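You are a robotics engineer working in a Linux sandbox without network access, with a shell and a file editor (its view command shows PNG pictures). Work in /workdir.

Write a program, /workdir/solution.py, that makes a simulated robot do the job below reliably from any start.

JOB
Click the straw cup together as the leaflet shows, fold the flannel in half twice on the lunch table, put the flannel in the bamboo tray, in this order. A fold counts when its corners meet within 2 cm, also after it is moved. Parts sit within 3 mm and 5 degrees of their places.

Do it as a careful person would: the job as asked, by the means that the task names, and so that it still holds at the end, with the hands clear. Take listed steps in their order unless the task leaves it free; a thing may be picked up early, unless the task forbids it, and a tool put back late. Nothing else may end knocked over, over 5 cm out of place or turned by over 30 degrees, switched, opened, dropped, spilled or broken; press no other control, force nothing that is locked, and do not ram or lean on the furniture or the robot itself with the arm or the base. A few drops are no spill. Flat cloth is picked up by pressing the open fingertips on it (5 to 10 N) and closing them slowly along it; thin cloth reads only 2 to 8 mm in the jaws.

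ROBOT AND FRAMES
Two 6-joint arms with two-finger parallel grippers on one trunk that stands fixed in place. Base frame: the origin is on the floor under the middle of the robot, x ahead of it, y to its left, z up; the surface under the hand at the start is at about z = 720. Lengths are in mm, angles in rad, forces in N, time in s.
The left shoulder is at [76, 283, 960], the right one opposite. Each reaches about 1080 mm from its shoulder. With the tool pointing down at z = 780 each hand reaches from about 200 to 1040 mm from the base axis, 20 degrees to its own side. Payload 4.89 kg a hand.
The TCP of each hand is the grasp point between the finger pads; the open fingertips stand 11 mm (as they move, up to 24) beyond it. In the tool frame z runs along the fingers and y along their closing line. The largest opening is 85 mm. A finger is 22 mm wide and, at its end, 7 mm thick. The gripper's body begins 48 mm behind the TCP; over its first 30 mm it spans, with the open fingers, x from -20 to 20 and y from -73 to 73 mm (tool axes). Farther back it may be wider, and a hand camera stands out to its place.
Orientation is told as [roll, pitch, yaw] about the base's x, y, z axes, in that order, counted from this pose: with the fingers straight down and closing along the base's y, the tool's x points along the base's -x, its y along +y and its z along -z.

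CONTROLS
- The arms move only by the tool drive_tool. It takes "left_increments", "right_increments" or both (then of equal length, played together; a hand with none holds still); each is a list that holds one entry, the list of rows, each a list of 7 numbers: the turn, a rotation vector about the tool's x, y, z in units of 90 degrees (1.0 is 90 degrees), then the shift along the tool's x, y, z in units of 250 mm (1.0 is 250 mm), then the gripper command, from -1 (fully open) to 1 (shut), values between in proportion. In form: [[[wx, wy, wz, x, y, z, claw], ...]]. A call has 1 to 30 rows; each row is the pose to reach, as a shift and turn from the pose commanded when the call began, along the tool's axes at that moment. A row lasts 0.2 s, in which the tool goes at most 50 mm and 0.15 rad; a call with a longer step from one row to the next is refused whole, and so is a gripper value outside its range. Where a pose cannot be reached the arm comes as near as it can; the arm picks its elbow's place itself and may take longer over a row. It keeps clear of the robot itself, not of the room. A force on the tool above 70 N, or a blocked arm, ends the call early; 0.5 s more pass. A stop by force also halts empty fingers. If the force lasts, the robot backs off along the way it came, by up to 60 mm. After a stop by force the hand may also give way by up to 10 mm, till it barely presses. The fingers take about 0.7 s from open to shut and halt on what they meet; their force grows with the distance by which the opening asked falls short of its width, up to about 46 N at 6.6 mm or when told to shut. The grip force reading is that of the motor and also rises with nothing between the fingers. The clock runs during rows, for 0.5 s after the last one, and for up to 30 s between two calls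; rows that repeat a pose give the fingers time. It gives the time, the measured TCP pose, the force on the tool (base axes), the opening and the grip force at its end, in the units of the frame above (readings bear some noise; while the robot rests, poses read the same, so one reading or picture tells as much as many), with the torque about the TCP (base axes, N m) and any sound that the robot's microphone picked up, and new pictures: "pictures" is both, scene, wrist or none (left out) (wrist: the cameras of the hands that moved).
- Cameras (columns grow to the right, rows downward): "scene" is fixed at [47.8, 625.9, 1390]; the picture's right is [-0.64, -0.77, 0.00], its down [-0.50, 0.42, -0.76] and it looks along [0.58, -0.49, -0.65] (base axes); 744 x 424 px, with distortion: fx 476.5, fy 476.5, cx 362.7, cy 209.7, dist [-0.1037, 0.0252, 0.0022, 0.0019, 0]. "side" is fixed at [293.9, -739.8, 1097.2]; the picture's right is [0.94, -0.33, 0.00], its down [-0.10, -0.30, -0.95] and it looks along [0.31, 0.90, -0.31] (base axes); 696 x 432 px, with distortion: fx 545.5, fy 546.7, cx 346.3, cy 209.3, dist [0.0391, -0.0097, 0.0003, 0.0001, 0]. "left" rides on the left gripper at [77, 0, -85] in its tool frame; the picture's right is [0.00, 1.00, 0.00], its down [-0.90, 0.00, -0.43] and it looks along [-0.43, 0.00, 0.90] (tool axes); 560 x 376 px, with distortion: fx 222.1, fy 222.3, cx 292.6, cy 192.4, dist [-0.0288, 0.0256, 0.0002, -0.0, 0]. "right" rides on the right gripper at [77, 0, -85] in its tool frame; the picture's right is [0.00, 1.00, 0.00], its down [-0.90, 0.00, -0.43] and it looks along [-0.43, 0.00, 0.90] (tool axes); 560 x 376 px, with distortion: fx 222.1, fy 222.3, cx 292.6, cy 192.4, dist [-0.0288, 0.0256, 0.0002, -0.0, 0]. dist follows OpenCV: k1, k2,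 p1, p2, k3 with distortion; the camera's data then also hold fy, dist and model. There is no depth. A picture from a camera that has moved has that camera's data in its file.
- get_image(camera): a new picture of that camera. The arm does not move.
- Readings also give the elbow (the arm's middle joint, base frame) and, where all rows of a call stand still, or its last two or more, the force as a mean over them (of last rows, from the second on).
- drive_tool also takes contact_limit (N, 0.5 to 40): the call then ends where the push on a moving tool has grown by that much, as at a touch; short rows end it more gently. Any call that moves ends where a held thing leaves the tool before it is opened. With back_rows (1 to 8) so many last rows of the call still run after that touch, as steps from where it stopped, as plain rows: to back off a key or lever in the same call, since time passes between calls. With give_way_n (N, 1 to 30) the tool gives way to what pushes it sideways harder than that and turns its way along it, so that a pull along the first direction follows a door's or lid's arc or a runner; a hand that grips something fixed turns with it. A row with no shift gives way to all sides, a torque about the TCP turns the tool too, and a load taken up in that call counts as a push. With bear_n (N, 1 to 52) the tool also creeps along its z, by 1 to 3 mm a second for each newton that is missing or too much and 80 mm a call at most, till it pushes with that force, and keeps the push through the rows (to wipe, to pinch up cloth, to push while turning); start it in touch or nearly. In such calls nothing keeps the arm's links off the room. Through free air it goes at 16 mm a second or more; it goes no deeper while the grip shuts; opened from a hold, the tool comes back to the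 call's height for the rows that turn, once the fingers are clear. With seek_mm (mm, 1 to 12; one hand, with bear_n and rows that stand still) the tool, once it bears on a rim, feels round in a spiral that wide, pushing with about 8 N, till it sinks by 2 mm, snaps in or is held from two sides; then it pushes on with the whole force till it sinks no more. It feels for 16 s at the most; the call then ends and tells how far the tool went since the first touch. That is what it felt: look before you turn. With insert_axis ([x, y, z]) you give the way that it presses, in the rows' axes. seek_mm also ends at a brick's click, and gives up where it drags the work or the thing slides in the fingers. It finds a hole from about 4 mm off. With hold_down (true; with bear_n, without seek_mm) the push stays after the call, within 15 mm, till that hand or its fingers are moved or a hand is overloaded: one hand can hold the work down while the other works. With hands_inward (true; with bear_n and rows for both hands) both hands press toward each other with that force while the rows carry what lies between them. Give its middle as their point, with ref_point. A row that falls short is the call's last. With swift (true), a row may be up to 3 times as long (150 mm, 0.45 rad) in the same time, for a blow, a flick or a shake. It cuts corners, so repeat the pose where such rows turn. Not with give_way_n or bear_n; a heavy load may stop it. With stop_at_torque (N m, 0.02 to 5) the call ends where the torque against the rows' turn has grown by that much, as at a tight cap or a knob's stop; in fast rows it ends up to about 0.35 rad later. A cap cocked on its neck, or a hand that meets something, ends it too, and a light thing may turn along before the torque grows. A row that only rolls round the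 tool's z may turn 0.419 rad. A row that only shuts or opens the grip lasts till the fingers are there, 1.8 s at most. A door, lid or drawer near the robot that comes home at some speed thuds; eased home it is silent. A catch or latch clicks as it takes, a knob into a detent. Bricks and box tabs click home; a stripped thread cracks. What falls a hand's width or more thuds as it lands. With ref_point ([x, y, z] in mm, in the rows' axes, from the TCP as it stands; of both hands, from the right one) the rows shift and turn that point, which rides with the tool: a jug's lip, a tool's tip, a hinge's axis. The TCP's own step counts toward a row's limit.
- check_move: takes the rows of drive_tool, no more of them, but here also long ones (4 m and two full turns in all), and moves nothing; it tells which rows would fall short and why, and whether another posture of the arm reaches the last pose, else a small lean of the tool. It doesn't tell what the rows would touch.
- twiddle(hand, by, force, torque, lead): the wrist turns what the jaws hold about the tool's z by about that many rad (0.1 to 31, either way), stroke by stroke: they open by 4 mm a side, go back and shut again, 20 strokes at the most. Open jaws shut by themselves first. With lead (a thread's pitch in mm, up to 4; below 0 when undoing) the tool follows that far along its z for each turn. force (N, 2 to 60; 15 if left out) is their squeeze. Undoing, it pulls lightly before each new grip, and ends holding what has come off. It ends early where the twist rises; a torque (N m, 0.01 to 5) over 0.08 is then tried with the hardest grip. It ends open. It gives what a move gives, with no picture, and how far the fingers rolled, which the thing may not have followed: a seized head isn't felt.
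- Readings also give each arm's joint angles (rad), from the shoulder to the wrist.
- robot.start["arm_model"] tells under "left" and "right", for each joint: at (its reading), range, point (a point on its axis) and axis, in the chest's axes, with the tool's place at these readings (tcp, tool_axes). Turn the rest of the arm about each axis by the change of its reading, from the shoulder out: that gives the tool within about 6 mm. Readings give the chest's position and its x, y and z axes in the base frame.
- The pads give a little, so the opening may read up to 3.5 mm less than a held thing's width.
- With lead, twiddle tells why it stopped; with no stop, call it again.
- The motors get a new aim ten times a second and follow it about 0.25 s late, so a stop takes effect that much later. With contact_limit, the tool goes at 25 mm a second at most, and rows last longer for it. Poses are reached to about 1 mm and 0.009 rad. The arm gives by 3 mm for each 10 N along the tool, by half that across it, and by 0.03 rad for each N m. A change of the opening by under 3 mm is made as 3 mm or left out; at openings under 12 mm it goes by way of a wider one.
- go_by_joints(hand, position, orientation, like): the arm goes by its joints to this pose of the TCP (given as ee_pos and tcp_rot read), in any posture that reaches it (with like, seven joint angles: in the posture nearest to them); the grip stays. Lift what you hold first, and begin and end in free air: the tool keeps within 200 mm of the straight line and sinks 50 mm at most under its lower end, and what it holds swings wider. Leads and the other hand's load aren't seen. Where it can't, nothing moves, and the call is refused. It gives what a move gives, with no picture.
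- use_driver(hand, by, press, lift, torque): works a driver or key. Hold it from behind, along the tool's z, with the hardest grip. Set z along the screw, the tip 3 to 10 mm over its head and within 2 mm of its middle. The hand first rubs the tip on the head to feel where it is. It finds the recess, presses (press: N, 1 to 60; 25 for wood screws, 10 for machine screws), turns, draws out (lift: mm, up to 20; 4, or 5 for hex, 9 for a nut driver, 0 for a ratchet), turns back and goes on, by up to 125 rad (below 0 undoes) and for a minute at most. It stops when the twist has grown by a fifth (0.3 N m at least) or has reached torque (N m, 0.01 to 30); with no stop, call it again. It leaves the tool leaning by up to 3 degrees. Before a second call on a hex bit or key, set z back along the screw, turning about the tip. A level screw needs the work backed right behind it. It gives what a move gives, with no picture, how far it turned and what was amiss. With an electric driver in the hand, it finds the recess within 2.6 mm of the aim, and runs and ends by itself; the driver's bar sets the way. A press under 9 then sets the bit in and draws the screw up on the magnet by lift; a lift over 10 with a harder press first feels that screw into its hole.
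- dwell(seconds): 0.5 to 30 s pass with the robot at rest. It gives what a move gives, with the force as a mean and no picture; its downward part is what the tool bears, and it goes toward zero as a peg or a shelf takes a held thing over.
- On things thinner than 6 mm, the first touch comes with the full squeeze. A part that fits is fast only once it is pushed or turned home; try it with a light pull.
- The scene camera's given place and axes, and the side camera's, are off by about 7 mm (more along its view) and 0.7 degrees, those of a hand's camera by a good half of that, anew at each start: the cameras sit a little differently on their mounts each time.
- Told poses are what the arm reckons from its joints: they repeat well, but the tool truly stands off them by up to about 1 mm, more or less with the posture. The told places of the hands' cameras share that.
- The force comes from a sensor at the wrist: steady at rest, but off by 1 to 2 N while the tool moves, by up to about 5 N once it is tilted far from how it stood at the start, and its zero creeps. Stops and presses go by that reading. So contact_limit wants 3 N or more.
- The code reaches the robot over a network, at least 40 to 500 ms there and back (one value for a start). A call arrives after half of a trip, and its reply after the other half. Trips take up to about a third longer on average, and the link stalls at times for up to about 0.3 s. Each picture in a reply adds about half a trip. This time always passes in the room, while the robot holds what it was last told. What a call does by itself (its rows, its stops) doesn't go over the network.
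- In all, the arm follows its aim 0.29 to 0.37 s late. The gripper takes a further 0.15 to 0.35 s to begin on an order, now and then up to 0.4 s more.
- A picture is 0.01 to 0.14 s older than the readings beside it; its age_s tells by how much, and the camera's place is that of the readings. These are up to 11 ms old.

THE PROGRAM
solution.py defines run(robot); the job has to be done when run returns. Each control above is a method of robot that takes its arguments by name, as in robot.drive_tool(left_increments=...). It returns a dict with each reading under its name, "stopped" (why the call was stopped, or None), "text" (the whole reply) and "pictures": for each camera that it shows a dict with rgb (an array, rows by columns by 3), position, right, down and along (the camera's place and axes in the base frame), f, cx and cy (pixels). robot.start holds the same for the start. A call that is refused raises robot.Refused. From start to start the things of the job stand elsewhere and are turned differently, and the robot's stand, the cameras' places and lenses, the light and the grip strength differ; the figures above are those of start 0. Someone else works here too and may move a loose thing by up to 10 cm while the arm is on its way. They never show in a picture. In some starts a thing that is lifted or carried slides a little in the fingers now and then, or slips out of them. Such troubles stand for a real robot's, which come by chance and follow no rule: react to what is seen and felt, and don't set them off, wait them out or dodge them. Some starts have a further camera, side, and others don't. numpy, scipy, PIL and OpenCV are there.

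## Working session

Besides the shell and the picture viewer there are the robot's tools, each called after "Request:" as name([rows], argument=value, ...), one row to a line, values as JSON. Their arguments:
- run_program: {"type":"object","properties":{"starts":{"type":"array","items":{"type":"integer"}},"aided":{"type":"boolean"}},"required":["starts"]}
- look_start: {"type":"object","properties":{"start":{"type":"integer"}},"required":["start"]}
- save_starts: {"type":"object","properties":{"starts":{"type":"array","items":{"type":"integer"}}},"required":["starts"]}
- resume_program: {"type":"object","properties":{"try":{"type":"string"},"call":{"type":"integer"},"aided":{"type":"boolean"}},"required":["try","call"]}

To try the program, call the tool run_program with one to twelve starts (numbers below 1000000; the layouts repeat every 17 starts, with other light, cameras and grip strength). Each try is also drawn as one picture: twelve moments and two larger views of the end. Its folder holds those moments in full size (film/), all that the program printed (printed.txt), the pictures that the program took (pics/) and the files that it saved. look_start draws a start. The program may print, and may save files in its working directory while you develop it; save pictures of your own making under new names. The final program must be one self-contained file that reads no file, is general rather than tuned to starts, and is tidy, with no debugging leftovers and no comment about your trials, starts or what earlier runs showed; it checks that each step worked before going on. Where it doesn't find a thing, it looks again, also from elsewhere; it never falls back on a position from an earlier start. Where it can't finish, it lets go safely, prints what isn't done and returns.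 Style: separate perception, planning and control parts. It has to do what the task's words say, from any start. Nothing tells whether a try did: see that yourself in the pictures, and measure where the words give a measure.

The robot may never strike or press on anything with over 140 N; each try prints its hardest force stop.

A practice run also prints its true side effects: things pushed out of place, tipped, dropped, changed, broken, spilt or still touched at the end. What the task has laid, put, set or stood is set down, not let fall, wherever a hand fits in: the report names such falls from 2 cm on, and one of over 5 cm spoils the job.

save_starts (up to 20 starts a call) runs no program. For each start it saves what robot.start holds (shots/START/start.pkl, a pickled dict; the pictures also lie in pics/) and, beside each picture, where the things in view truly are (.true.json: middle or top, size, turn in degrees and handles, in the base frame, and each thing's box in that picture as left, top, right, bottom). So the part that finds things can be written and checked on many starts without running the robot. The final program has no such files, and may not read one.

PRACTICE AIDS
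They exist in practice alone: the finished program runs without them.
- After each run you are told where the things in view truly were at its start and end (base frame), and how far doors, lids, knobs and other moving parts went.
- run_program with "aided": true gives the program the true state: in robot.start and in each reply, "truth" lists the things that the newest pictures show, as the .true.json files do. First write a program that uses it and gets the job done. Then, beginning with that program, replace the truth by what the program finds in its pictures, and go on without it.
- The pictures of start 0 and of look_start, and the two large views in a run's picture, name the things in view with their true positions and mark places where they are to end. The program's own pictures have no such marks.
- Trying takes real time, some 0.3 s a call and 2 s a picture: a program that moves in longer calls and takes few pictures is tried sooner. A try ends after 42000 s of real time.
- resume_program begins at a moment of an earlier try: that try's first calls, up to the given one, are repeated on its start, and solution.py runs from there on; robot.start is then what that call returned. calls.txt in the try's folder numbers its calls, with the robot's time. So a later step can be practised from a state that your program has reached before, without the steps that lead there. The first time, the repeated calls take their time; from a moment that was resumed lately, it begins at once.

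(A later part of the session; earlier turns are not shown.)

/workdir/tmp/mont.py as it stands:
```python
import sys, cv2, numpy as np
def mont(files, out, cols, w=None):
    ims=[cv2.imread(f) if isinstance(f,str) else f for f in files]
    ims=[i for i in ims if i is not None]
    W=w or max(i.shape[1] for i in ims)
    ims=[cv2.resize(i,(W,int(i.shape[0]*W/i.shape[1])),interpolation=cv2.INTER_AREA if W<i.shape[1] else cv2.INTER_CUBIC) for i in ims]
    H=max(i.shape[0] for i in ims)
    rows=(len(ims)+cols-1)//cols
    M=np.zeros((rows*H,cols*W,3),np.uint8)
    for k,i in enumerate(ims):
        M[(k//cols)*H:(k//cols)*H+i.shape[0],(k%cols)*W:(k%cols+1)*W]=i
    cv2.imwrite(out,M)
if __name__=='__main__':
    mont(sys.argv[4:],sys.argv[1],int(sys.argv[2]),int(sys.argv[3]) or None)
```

```bash
cd /workdir; cat tmp/plib.py | head -50; cat tmp/ev.py; ls runs/018_start20/pics | tail -30; grep -c . runs/018_start20/calls.txt; sed -n 1,3p runs/018_start20/calls.txt | cut -c1-200
```

```text
import sys,json,time,glob,os,re
sys.path.insert(0,'/workdir/tmp'); sys.path.insert(0,'/workdir')
src=''.join(open(f).read() for f in sorted(glob.glob('/workdir/src/[a-y]_*.py')))
open('/workdir/tmp/lib.py','w').write(src)
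from lib import *
from mont import mont
np.set_printoptions(precision=2,suppress=True,linewidth=200)
CAM_AT=np.array([77,0,-85.]); CAM_AX=np.array([[0,1,0],[-.9034,0,-.4288],[-.4288,0,.9034]]).T
def loadview(path,cam,gap=85,table=720):
    d=json.load(open(path.replace('.png','.json'))); d['rgb']=cv2.imread(path)[:,:,::-1]
    A=np.array([d['right'],d['down'],d['along']]).T; u,_,v=np.linalg.svd(A@CAM_AX.T); R=u@v
    return View(d,cam,table,np.array(d['position'])-table*Z-R@CAM_AT,R,gap)
def bgr(view): return np.ascontiguousarray((view.rgb[...,::-1]*200).clip(0,255).astype(np.uint8))
def crop(view,body,size=300,edges=True,lowest=0):
    q=view.project(body.surface()); m=(q.min(0)+q.max(0))/2; h=(q.max(0)-q.min(0)).max()/2+10; S=size/2/h
    M=np.array([[S,0,size/2-S*m[0]],[0,S,size/2-S*m[1]]]); im=cv2.warpAffine(bgr(view),M,(size,size),flags=cv2.INTER_CUBIC)
    L=outline(body,view,lowest)
    for u,o in zip(L.pixels@M[:,:2].T+M[:,2],L.outer): cv2.circle(im,tuple(int(v*16) for v in u),14,(0,0,255) if o else (255,0,255),-1,cv2.LINE_AA,4)
    if edges:
        for u in find_edges(body,view,1.2,lowest)[1]@M[:,:2].T+M[:,2]: cv2.circle(im,tuple(int(v*16) for v in u),10,(0,255,0),-1,cv2.LINE_AA,4)
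    return im
ALL=(HOLDER,)+PARTS
TN=dict(holder='holder',liner='liner',band='band',lid='lid',straw='blue',mouthpiece='mouth',cover='green')
from plib import *
def events(run):
    """log lines with the pictures taken so far and a camera as calibrated"""
    d=f'/workdir/runs/{run}/'; L=open(d+'log.txt').read().split('\n')
    pics=sorted(p for p in glob.glob(d+'pics/*.png') if not os.path.basename(p).startswith('000')); k=0; out=[]; taken=[]
    m=[l for l in L if 'EDGE' in l]; mount=np.array(eval(re.search(r'mount (\[.*?\])',m[0])[1]))/[1,1,1,57,57,57] if m else np.zeros(6)
    for i,l in enumerate(L):
        if re.match(r'   [\d.]+ [lr] n',l) and ' wrist' in l:
            taken=taken+[(pics[k],float(re.search(r' g([\d.]+)/',l)[1]))]; k+=1
        out.append((i+1,l,taken))
    assert k==len(pics),(k,len(pics))
    cam=Camera(); loadview(pics[0],cam); cam.mount=mount
    return out,cam
def views(taken,n,cam): return [loadview(p,cam,g) for p,g in taken[-n:]]
def body_of(l):
    m=re.search(r'(\w+) mid (\[.*?\]) ax (\[.*?\])',l); k=next(k for k in ALL if k.name==m[1]); ax=unit(eval(m[3])); return Body(k,np.array(eval(m[2]))-ax*k.height/2,ax)
def err_of(l): return np.array(eval(re.search(r'ERR (\[.*?\])',l)[1]))
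191_left.json
191_left.png
201_left.json
201_left.png
211_left.json
211_left.png
221_left.json
221_left.png
233_left.json
233_left.png
243_left.json
243_left.png
249_left.json
249_left.png
250_left.json
250_left.png
267_right.json
267_right.png
279_right.json
279_right.png
288_left.json
288_left.png
289_left.json
289_left.png
290_left.json
290_left.png
298_left.json
298_left.png
299_left.json
299_left.png
256
1 2.0 s drive_tool
2 4.6 s drive_tool
3 7.2 s drive_tool
```

```bash
cd /workdir; ls runs/018_start20/pics/*.png | tail -22 | xargs -n1 basename | tr '\n' ' '; echo; ls runs/018_start25/pics/*.png | tail -70 | head -30 | xargs -n1 basename | tr '\n' ' '; echo; awk '/>> spread/{p=1} p' runs/018_start25/log.txt | grep -A3 "find_flannel\|observe" | head -50 | cut -c1-200; python3 tmp/mont.py /tmp/m.png 2 700 runs/018_start20/pics/191_left.png runs/018_start20/pics/201_left.png runs/018_start20/pics/267_right.png runs/018_start20/pics/279_right.png runs/018_start20/pics/288_left.png runs/018_start20/pics/299_left.png
```

```text
163_right.png 164_right.png 168_right.png 170_right.png 182_right.png 184_left.png 190_left.png 191_left.png 201_left.png 211_left.png 221_left.png 233_left.png 243_left.png 249_left.png 250_left.png 267_right.png 279_right.png 288_left.png 289_left.png 290_left.png 298_left.png 299_left.png 
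122_right.png 125_right.png 127_right.png 130_right.png 149_right.png 150_right.png 151_right.png 155_right.png 157_right.png 169_right.png 180_right.png 181_right.png 182_right.png 185_right.png 188_right.png 203_right.png 205_left.png 211_left.png 212_left.png 229_right.png 230_right.png 231_right.png 232_right.png 233_right.png 234_left.png 240_left.png 241_left.png 246_left.png 248_left.png 264_right.png 
>> observe left [698.0, 243.8, 0.0]
   446.3 r n6 [648.0, -216.2, 250.0] > [647.6, -216.0, 249.6] y-0 l0 F[0.3, -0.7, -0.5] g85.1/0.0  
   449.3 l n9 [759.1, 243.8, 302.9] > [758.4, 243.4, 303.2] y-0 l10 F[-1.5, 0.9, 0.7] g85.1/0.1 wrist  
<< find_flannel . Patch(whole True area 0.367 c [712.0, 256.0] hd -6.5 sides [231.0, 353.0, 56.0, 221.0] rag 61 corners [[651.0, 337.0], [536.0, 137.0], [870.0, 251.0], [870.0, 307.0]])
<< observe  Patch(whole True area 0.367 c [712.0, 256.0] hd -6.5 sides [231.0, 353.0, 56.0, 221.0] rag 61 corners [[651.0, 337.0], [536.0, 137.0], [870.0, 251.0], [870.0, 307.0]])
   CLOTH seen [[599.0, 256.0, 3.0], [682.0, 183.0, 3.0], [871.0, 275.0, 3.0], [661.0, 351.0, 5.0]] open 0.38 top 55.0 c [696.0, 244.0] max 273
>> corners_to_lift
   454.0 l n15 [711.9, 256.3, 75.0] > [711.1, 255.5, 75.5] y70 l0 F[-1.2, 1.0, 0.2] g85.1/0.0  
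--
>> observe left [653.0, 88.8, 0.0]
   466.6 l n9 [714.1, 88.8, 262.9] > [714.7, 89.9, 262.3] y0 l10 F[-1.6, 0.5, 0.2] g85.1/0.0 wrist  
<< find_flannel . Patch(whole False area 0.412 c [635.0, 99.0] hd 41.7 sides [299.0, 68.0, 260.0, 219.0] rag 29 corners [[457.0, 100.0], [733.0, -13.0], [793.0, 20.0], [636.0, 226.0]])
   469.1 l n5 [695.8, 99.0, 297.9] > [697.2, 100.2, 297.5] y0 l10 F[-0.8, 0.7, 0.2] g85.1/0.0 wrist  
<< find_flannel . Patch(whole True area 0.410 c [635.0, 99.0] hd 41.7 sides [277.0, 94.0, 281.0, 215.0] rag 45 corners [[459.0, 99.0], [716.0, -7.0], [809.0, 6.0], [634.0, 225.0]])
<< observe  Patch(whole True area 0.410 c [635.0, 99.0] hd 41.7 sides [277.0, 94.0, 281.0, 215.0] rag 45 corners [[459.0, 99.0], [716.0, -7.0], [809.0, 6.0], [634.0, 225.0]])
   CLOTH seen [[545.0, 161.0, 3.0], [559.0, 61.0, 3.0], [759.0, 1.0, 3.0], [634.0, 224.0, 5.0]] open 0.41 top 50.0 c [612.0, 96.0] max 267
<< corners_to_lift  (Tip([759.0, -3.0] 129 f12), Tip([634.0, 220.0] -98 f11))
   472.7 l n10 [648.0, 423.8, 250.0] > [647.9, 425.1, 249.2] y-0 l0 F[-0.9, 1.0, 0.1] g85.1/0.1  
--
>> observe right [693.0, 103.8, 0.0]
   522.5 l n10 [648.0, 423.8, 250.0] > [646.7, 424.0, 249.2] y-0 l0 F[-1.5, 0.1, -0.3] g85.1/0.1  
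   525.8 r n10 [708.7, 66.6, 302.9] > [709.0, 66.1, 304.1] y0 l10 F[-0.7, -0.6, -0.6] g85.1/0.1 wrist  
<< find_flannel . Patch(whole False area 0.994 c [691.0, 102.0] hd 0.8 sides [296.0, 289.0, 290.0, 300.0] rag 25 corners [[540.0, 245.0], [551.0, -50.0], [840.0, -40.0], [840.0, 250.0]])
   528.3 r n5 [698.0, 58.6, 337.9] > [698.1, 57.8, 338.8] y0 l10 F[-0.3, -0.6, -0.4] g85.1/0.1 wrist  
<< find_flannel . Patch(whole False area 0.994 c [691.0, 102.0] hd 0.9 sides [296.0, 289.0, 290.0, 300.0] rag 21 corners [[540.0, 245.0], [551.0, -50.0], [840.0, -40.0], [840.0, 250.0]])
   530.9 r n5 [686.1, 49.4, 372.9] > [686.3, 48.6, 374.0] y0 l10 F[-0.3, -0.7, -0.6] g85.1/0.1 wrist  
<< find_flannel . Patch(whole False area 0.994 c [691.0, 102.0] hd 0.6 sides [295.0, 289.0, 288.0, 302.0] rag 19 corners [[539.0, 245.0], [552.0, -50.0], [841.0, -40.0], [841.0, 248.0]])
   533.8 r n7 [610.6, 141.7, 372.9] > [611.5, 141.2, 374.3] y0 l10 F[-0.4, -0.8, 0.0] g85.1/0.1 wrist  
<< find_flannel . Patch(whole False area 0.973 c [690.0, 105.0] hd 0.6 sides [310.0, 295.0, 254.0, 300.0] rag 19 corners [[541.0, 244.0], [554.0, -65.0], [843.0, -6.0], [841.0, 248.0]])
   538.4 r n15 [751.3, -295.0, 372.9] > [750.3, -296.4, 372.7] y0 l10 F[-0.4, -0.4, -0.3] g85.1/0.1 wrist  
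<< find_flannel . Patch(whole False area 0.924 c [696.0, 93.0] hd 3.2 sides [240.0, 287.0, 315.0, 309.0] rag 32 corners [[538.0, 189.0], [554.0, -51.0], [840.0, -40.0], [834.0, 275.0]])
!! observe: the flannel is not to be seen as a whole
!! spread: the flannel is not to be seen as a whole
>> let_go
>> let_go
--
>> observe left [635.3, 98.7, 0.0]
   542.4 l n12 [696.4, 98.7, 302.9] > [697.6, 99.3, 302.6] y-0 l10 F[-2.4, 1.7, 0.2] g85.1/0.0 wrist  
<< find_flannel . Patch(whole True area 1.008 c [692.0, 100.0] hd 0.3 sides [297.0, 290.0, 292.0, 303.0] rag 24 corners [[539.0, 245.0], [552.0, -52.0], [842.0, -44.0], [842.0, 248.0]])
<< observe  Patch(whole True area 1.008 c [692.0, 100.0] hd 0.3 sides [297.0, 290.0, 292.0, 303.0] rag 24 corners [[539.0, 245.0], [552.0, -52.0], [842.0, -44.0], [842.0, 248.0]])
   CLOTH seen [[544.0, 248.0, 3.0], [554.0, -45.0, 4.0], [825.0, -40.0, 3.0], [832.0, 242.0, 6.0]] open 0.98 top 19.0 c [692.0, 101.0] max 402
>> corners_to_lift
   547.0 l n15 [692.4, 100.4, 75.0] > [693.9, 99.7, 75.7] y70 l0 F[-0.3, 1.3, 0.0] g85.1/0.0  
--
>> observe left [653.0, 88.8, 0.0]
   558.9 l n9 [714.1, 88.8, 262.9] > [712.3, 88.6, 262.2] y0 l10 F[-1.7, 0.6, -0.8] g85.1/0.0 wrist  
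<< find_flannel . Patch(whole False area 0.863 c [640.0, 95.0] hd -17.1 sides [316.0, 247.0, 224.0, 311.0] rag 34 corners [[555.0, 294.0], [475.0, -12.0], [717.0, -58.0], [825.0, 138.0]])
   561.4 l n5 [701.5, 94.5, 297.9] > [700.4, 94.9, 297.3] y0 l10 F[-0.7, 0.7, 0.1] g85.1/0.1 wrist  
<< find_flannel . Patch(whole True area 0.860 c [640.0, 94.0] hd -17.1 sides [316.0, 246.0, 224.0, 310.0] rag 34 corners [[555.0, 293.0], [475.0, -12.0], [717.0, -59.0], [824.0, 138.0]])
<< observe  Patch(whole True area 0.860 c [640.0, 94.0] hd -17.1 sides [316.0, 246.0, 224.0, 310.0] rag 34 corners [[555.0, 293.0], [475.0, -12.0], [717.0, -59.0], [824.0, 138.0]])
```

View /tmp/m.png

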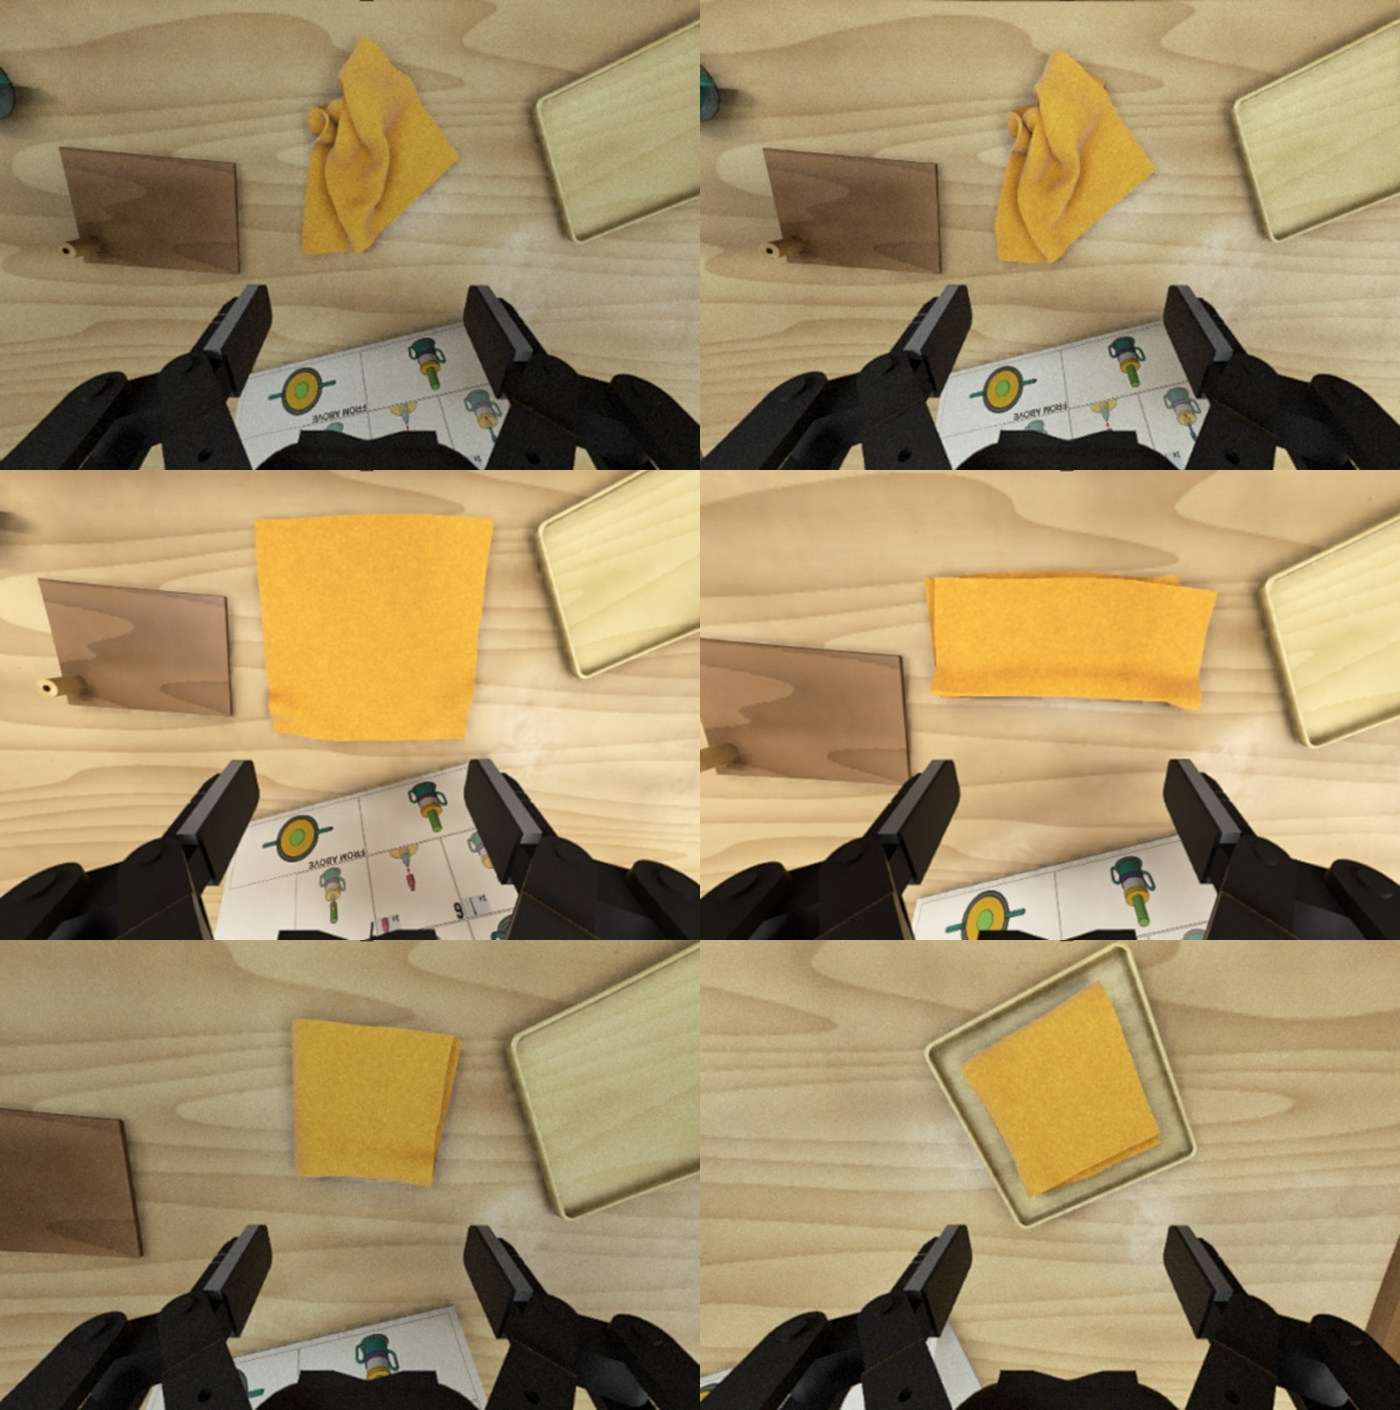

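```bash
cd /workdir; ls -la tmp/*.py | awk '{print $5,$9}' | tr '\n' ' '; echo; ls runs | sed 's/_start.*//' | uniq -c | tr '\n' ' '; ls *.md tmp/*.md tmp/*.txt 2>/dev/null; cat tmp/explib.py
```

```text
832 tmp/an11.py 286 tmp/build.py 850 tmp/camlib.py 1320 tmp/cases.py 1770 tmp/col.py 73 tmp/cuponly.py 5491 tmp/dbg.py 1005 tmp/drop.py 9043 tmp/e1.py 2321 tmp/e2.py 2333 tmp/e3.py 436 tmp/e4.py 3168 tmp/e5.py 4317 tmp/e6.py 9824 tmp/e7.py 1996 tmp/e8.py 316 tmp/ed.py 1091 tmp/ev.py 4682 tmp/exp10.py 5377 tmp/exp11.py 4503 tmp/exp12.py 6286 tmp/exp13.py 5735 tmp/exp14.py 44116 tmp/exp14_full.py 6138 tmp/exp7.py 3873 tmp/exp8.py 6021 tmp/exp9.py 5502 tmp/explib.py 1680 tmp/geo.py 92733 tmp/lib.py 725 tmp/logtool.py 4812 tmp/mock.py 689 tmp/mont.py 390 tmp/pinchview.py 1574 tmp/plib.py 639 tmp/t1.py 1263 tmp/t10.py 486 tmp/t11.py 891 tmp/t12.py 1174 tmp/t13.py 548 tmp/t14.py 1063 tmp/t15.py 917 tmp/t2.py 2286 tmp/t3.py 1224 tmp/t4.py 1564 tmp/t5.py 887 tmp/t6.py 215 tmp/t7.py 438 tmp/t8.py 517 tmp/t9.py 
      1 002       1 003       4 004       8 005      12 006       1 007      12 008      12 009      12 010      12 011      12 012      12 013      12 014       1 015       3 016      10 017      12 018 tmp/o1.txt
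tmp/o2.txt
import numpy as np, cv2, time
from scipy.spatial.transform import Rotation as Rot
import builtins
def print(*a,**k):
    with open('log.txt','a') as f: builtins.print(*a,file=f)
R0=np.diag([-1.,1,-1])
def rpy(r,p,y): return Rot.from_euler('xyz',[r,p,y]).as_matrix()@R0
def yawR(d,pitch=0,roll=0): return rpy(np.radians(roll),np.radians(pitch),np.radians(d))
def tip(g): return 24-57.15*(1-np.sqrt(1-(-0.103+g/114.3)**2))
STD=('time_s','ee_pos','tcp_rot','contact_force','mean force','ft_torque','finger_gap','grip_force','joint angles','elbow','joints allow','chest','stops so far','stopped')
def extra(r): return ' | '.join(l for l in r['text'].split('\n') if not any(k in l.split(':')[0] for k in STD))
class Arm:
    def __init__(s,robot,hand):
        s.robot=robot;s.hand=hand;s.r=robot.start;s.sync();s.gap=robot.start[hand+'_finger_gap'] if robot.start[hand+'_grip_force']<15 else 0
    @property
    def m(s): return np.array(s.r[s.hand+'_ee_pos'])
    @property
    def F(s): return np.array(s.r[s.hand+'_contact_force'])
    def sync(s,force=False):
        s.p=s.m;s.R=rpy(*s.r[s.hand+'_tcp_rot'])
        if force: s.p=s.p-s.R@(np.array([.15,.15,.3])*(s.R.T@s.F))
    def count(s,p,R,step):
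        return max(1,int(np.ceil(max(np.linalg.norm(p-s.p)/step,Rot.from_matrix(s.R.T@R).magnitude()/0.14))))
    def row(s,p,R,gap):
        return list(Rot.from_matrix(s.R.T@R).as_rotvec()/(np.pi/2))+list(s.R.T@(p-s.p)/250)+[float(np.clip(1-2*gap/85,-1,1))]
    def after(s,r,p,R,gap,tag,t,kw):
        s.r=r;s.p=p;s.R=R;s.gap=gap;h=s.hand
        print(tag,h[0],p.round(1).tolist(),'>',r[h+'_ee_pos'],r[h+'_tcp_rot'],'F',r[h+'_contact_force'],'g',r[h+'_finger_gap'],r[h+'_grip_force'],(r['stopped'] or '')[11:70],r['time_s'],round(time.time()-t),extra(r),flush=True)
        if r['stopped'] or h+' hand out of reach' in r['text']: s.sync()
        elif 'bear_n' in kw: s.sync(True)
        elif np.linalg.norm(s.F)<2.5 and np.linalg.norm(s.m-s.p)>1.6: s.sync()
    def go(s,p=None,R=None,gap=None,**kw): return move([(s,[(p,R,gap)])],**kw)
    def path(s,ways,**kw): return move([(s,ways)],**kw)
    def z(s,z,**kw): return s.go([s.p[0],s.p[1],z],**kw)
    def fine(s,p,**kw):
        p=np.array(p,float); s.go(p,**kw)
        e=p-s.m
        if np.linalg.norm(e[:2])>0.5: s.go(s.p+e,tag='  corr')
        return s.r
def move(jobs,step=45,hold=0,n=None,tag='',ramp=False,**kw):
    cur=[(a.p,a.R,a.gap) for a,_ in jobs]; poses=[[] for _ in jobs]
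    for k in range(len(jobs[0][1])):
        nxt=[]
        for (a,w),c in zip(jobs,cur):
            p,R,g=(list(w[k])+[None,None])[:3]
            nxt.append((c[0] if p is None else np.array(p,float),c[1] if R is None else R,c[2] if g is None else g))
        N=n or max(max(1,int(np.ceil(max(np.linalg.norm(b[0]-c[0])/step,Rot.from_matrix(c[1].T@b[1]).magnitude()/0.14)))) for b,c in zip(nxt,cur))
        for P,b,c in zip(poses,nxt,cur):
            w=Rot.from_matrix(c[1].T@b[1]).as_rotvec()
            P+=[(c[0]+(b[0]-c[0])*i/N,c[1]@Rot.from_rotvec(w*i/N).as_matrix(),c[2]+(b[2]-c[2])*i/N if ramp else b[2]) for i in range(1,N+1)]
        cur=nxt
    for P in poses: P+=[P[-1]]*hold
    for i in range(0,len(poses[0]),30):
        t=time.time(); k=dict(kw)
        if i+30<len(poses[0]): k.pop('pictures',None)
        r=jobs[0][0].robot.drive_tool(**{a.hand+'_increments':[[a.row(*q) for q in P[i:i+30]]] for (a,_),P in zip(jobs,poses)},**k)
        for (a,_),P in zip(jobs,poses): a.after(r,*P[i:i+30][-1],tag,t,kw)
        if r['stopped']: break
    return r
def truth(r,name):
    for t in r.get('truth',[]):
        if name in t['name']: return t
def tp(r,*names):
    for n in names:
        t=truth(r,n)
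        if t: print('   TRUE',n,t['centre'],*( (t['own_corners'],t['lies_open'],t['top_z']) if n=='flannel' else (t['yaw'],t['tilt'],t['foot_top_z'])))

def unit(v): v=np.array(v,float); return v/np.linalg.norm(v)
def yaw_for(n,near=0):
    y=np.degrees(np.arctan2(-n[0],n[1]))
    return near+(y-near+90)%180-90

def corners(r): return np.array(truth(r,'flannel')['own_corners'])[:,:2]
def pinch(jobs,op=60,din=70,force=9,rows=4,shift=0.,lift=790,top=727,roll=0):
    """jobs: (arm, corner xy, inward dir, yaw or R)"""
    J=[]
    for a,c,n,y in jobs:
        n=np.r_[unit(n),0]; R=yawR(y) if np.isscalar(y) else y
        R=Rot.from_rotvec(np.cross([0,0,-1],n)*np.radians(roll)).as_matrix()@R
        J.append((a,np.r_[c,0]+n*(din-op/2),n,R))
    def tcp(c,R,g,z): return c+[0,0,z]-R[:,2]*tip(g)
    move([(a,[([*a.p[:2],max(a.p[2],810)],None,op),(c+[0,0,830],R),(tcp(c,R,op,top+10),)]) for a,c,n,R in J],pictures='wrist',tag='above')
    for a,c,n,R in J: a.go(tcp(c,R,op,716),step=4,contact_limit=3.5,tag='touch')
    z=[(a.m+R[:,2]*tip(op))[2]-0.3*force for a,c,n,R in J]
    gs=list(np.linspace(op,14,rows+1))[1:]+[0]
    r=move([(a,[(tcp(c,R,op,z0+.5),None,op),(tcp(c,R,op,z0),None,op)]+[(tcp(c+n*shift*(op-max(g,6))/2,R,g,z0+0.05*i),None,g) for i,g in enumerate(gs)]) for (a,c,n,R),z0 in zip(J,z)],hold=1,tag='close')
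    r=move([(a,[([*a.p[:2],lift],)]) for a,c,n,R in J],step=15,pictures='wrist',tag='lift'); tp(r,'flannel')
    print('PINCH',op,din,force,rows,shift,roll,[r[j[0].hand+'_finger_gap'] for j in J],np.round(z,1))
    return [r[j[0].hand+'_finger_gap']>1.5 for j in J],r
def release(arms,ends,op=30):
    r=move([(A,[(None,None,op),(A.p+[0,0,1],),(A.p+[0,0,2],),(A.p+[0,0,3],),(A.p+[0,0,50],),([*e,930],yawR(0,15),85)]) for A,e in zip(arms,ends)],pictures='both',tag='release'); tp(r,'flannel')
    return r
```

```bash
cd /workdir; cat tmp/exp11.py; grep -h "CLOTH\|cloth" runs/010_start*/log.txt 2>/dev/null | head -5 | cut -c1-200
```

```text
def fpose(Q,R,s,g):
    """TCP that puts the inner tip edge of the finger on side s (sign along tool y) at Q"""
    return np.array(Q,float)-R[:,1]*s*g/2-R[:,2]*tip(g)
def fold1E(r,L,R,O,th,inset=36,op=76):
    C=corners(r); near,far=order(C)
    e=unit(C[near[0]]-C[near[1]]); g=np.array([e[1],-e[0]])
    J=[(A,(C[a]+C[b])/2+g*2-sg*e*inset,yawR(yaw_for(g,-90*sg))) for A,a,b,sg in zip((L,R),near,far,(1,-1))]
    r,zt=grab(J,op,727,force=10,rows=6,lag=1,pics='none')
    print('TRY1',((corners(r)-C)@g).round(),[r[h+'_finger_gap'] for h in('left','right')],np.round(zt,1))
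    drape2([L,R],O+[-295,-45],-g,0,th,752,'fold1',drag=140)
    r=move([(A,[([*(O+p),930],yawR(0,15),85)]) for A,p in((L,[-170,135]),(R,[-200,-175]))],pictures='both'); tp(r,'flannel')
    C=corners(r); print('FOLD1',th,inset,[(round(float((C[a]-C[b])@g)),round(float((C[a]-C[b])@e))) for a,b in zip(far,near)],truth(r,'flannel')['top_z'],truth(r,'flannel')['lies_open'],round(time.time()-T0))
    return r
def valley(r,L,R,O,op=60,sin=66,goff=55,roll=3,th=35,h=12,over=0,H=65,force=11):
    C=corners(r); e=unit(C[3]+C[0]-C[2]-C[1]); g=np.array([e[1],-e[0]]); y=yaw_for(e,0)
    L.go([O[0]-150,O[1]+400,960],yawR(0))
    edge=(C[0]+C[3])/2-g*goff; far=(C[1]+C[2])/2-g*goff; Q=edge-e*sin
    R0_=yawR(y); s=-np.sign(R0_[:2,1]@e); Rp=tilt(R0_,e,roll)
    R.path([(fpose([*Q,830],Rp,s,op),Rp,op),(fpose([*Q,745],Rp,s,op),)],tag='above',pictures='wrist')
    R.go(fpose([*Q,714],Rp,s,op),step=4,contact_limit=3.5,tag='touch')
    zt=(R.m+Rp[:,1]*s*op/2+Rp[:,2]*tip(op))[2]; z=zt-.3*force
    gs=list(np.linspace(op,14,7))[1:]+[0,0]; gz=[op]+gs[:5]+[10,10]
    R.path([(fpose([*Q,z+.5],Rp,s,op),),(fpose([*Q,z],Rp,s,op),)]+[(fpose([*Q,z+.05*i],Rp,s,k),None,q) for i,(q,k) in enumerate(zip(gs,gz))],hold=1,tag='close')
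    r=R.go(fpose([*Q,750],Rp,s,10),step=15,pictures='both',tag='lift'); tp(r,'flannel'); print('TRY2',((corners(r)-C)@e).round(),((corners(r)-C)@g).round(),r['right_finger_gap'],round(zt,1))
    E=far+e*(sin-over); ways=[]
    for t in np.linspace(0,1,9)[1:]:
        Rk=tilt(R0_,-e,-roll+(th+roll)*min(1,t*1.3)); z=750+(732+h-750)*t+(H-12)*np.sin(np.pi*t)
        ways.append((fpose([*(Q+(E-Q)*(1-np.cos(np.pi*t))/2),z],Rk,s,10),Rk))
    r=R.path(ways,step=20,pictures='both',tag='fold2'); tp(r,'flannel'); rel(r,'HELD',e,g,1)
    T=np.r_[E,732+h]; gs=[14,30,45,60,75,75,75]; gz=[10,14,30,45,60,75,75]
    r=R.path([(fpose(T+[0,0,.05*i],Rk,s,k),None,q) for i,(q,k) in enumerate(zip(gs,gz))],pictures='both',tag='open'); tp(r,'flannel'); rel(r,'OPEN',e,g,1)
    r=R.path([(fpose(T-e3(e)*(sin*.6)+[0,0,10],Rk,s,75),),(fpose(T-e3(e)*(sin+25)+[0,0,30],Rk,s,75),),(fpose(T-e3(e)*(sin+25)+[0,0,100],Rk,s,75),),([*(far+e*70-g*40),930],yawR(0,10),85)],step=20,pictures='both',tag='release'); tp(r,'flannel')
    print('   static moved',((corners(r)-C)[1:3]@np.array([e,g]).T).round().tolist(),'z',np.array(truth(r,'flannel')['own_corners'])[:,2])
    rel(r,f'FOLD2 op {op} sin {sin} goff {goff} th {th} h {h}',e,g,1)
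    return r,e
def scoop(r,L,R,O,e,din=50,phi=45,goff=0,op=84):
    g=np.array([e[1],-e[0]]); m=np.array(truth(r,'flannel')['centre'][:2]); C=corners(r)
    R.go([O[0]-200,O[1]-400,960],yawR(0))
    T=truth(r,'bamboo') or truth(L.go(L.p+[0,0,5],pictures='both'),'bamboo'); tc=np.array(T['centre'][:2])
    print('   spine?',(m-C.mean(0))@e,(np.array(truth(r,'flannel')['corners'])[:,:2]-m)@e)
    y=yaw_for(e,0); R0_=yawR(y); s=np.sign(R0_[:2,1]@e); Q=m+e*(68-din)+g*goff
    def pose(k,zi):
        a=min(phi,np.degrees(np.arcsin(min(1,(zi-719.5)/(k+7))))); Rk=tilt(R0_,e,a); return fpose([*Q,zi],Rk,-s,k),Rk
    p,Rk=pose(op,739); L.path([(p+[0,0,100],Rk,op),(p+[0,0,25],)],tag='above',pictures='both')
    L.go(p-[0,0,8],step=4,contact_limit=4,tag='touch'); zi=(L.m-Rk[:,1]*s*op/2+Rk[:,2]*tip(op))[2]-1.5
    gs=[74,64,54,46,38,32,26,20,14,0,0]; gz=[op]+gs[:8]+[16,16]
    r=L.path([(*pose(k,zi),q) for q,k in zip(gs,gz)],hold=1,tag='close',pictures='both'); tp(r,'flannel')
    r=L.go(L.p+[0,0,25],step=10,tag='lift',pictures='both'); tp(r,'flannel'); print('SCOOP',din,phi,round(zi,1),r['left_finger_gap'],((corners(r)-C)@e).round())
    ds=[np.array([np.cos(t),np.sin(t)]) for t in np.radians(T['yaw']+90*np.arange(4))]; d=max(ds,key=lambda d:d@unit(tc-Q))
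    Rr=R0_.T@L.R; p0=Q; p1=tc+d*(62-din)+np.array([d[1],-d[0]])*goff; D=np.linalg.norm(p1-p0); ways=[]
    for t in np.linspace(0,1,11)[1:]:
        P=(1-t)**3*p0+3*(1-t)**2*t*(p0+e*D/3)+3*(1-t)*t*t*(p1-d*D/2.5)+t**3*p1
        v=(1-t)**2*e*D/3+2*(1-t)*t*(p1-d*D/2.5-p0-e*D/3)+t*t*d*D/2.5
        Rk=yawR(yaw_for(v,0))@Rr; ways.append((fpose([*P,zi+(35 if t<.85 else 25)],Rk,-s,16),Rk))
    E=np.r_[p1,zi+11]; ways.append((fpose(E,Rk,-s,16),))
    r=L.path(ways,step=22,pictures='both',tag='tray'); tp(r,'flannel'); rel(r,'HELDT',d,np.array([d[1],-d[0]]),1)
    low=L.p+Rk[:,1]*s*8+Rk[:,2]*tip(16); gs=[14,28,40,50,50,50]; gz=[16,16,28,40,50,50]
    r=L.path([(fpose(low+[0,0,.05*i],Rk,s,k),None,q) for i,(q,k) in enumerate(zip(gs,gz))]+[(fpose(low+e3(d)*18+[0,0,12],Rk,s,50),),(fpose(low+e3(d)*40+[0,0,60],Rk,s,50),),([*tc,930],yawR(0,10),85)],step=20,pictures='both',tag='release'); tp(r,'flannel')
    rel(r,f'TRAY din {din} phi {phi}',d,np.array([d[1],-d[0]]),1); print('   at',((np.array(truth(r,'flannel')['centre'][:2])-tc)@np.array([d,[d[1],-d[0]]]).T).round(),np.array(truth(r,'bamboo')['centre'][:2])-tc)
```

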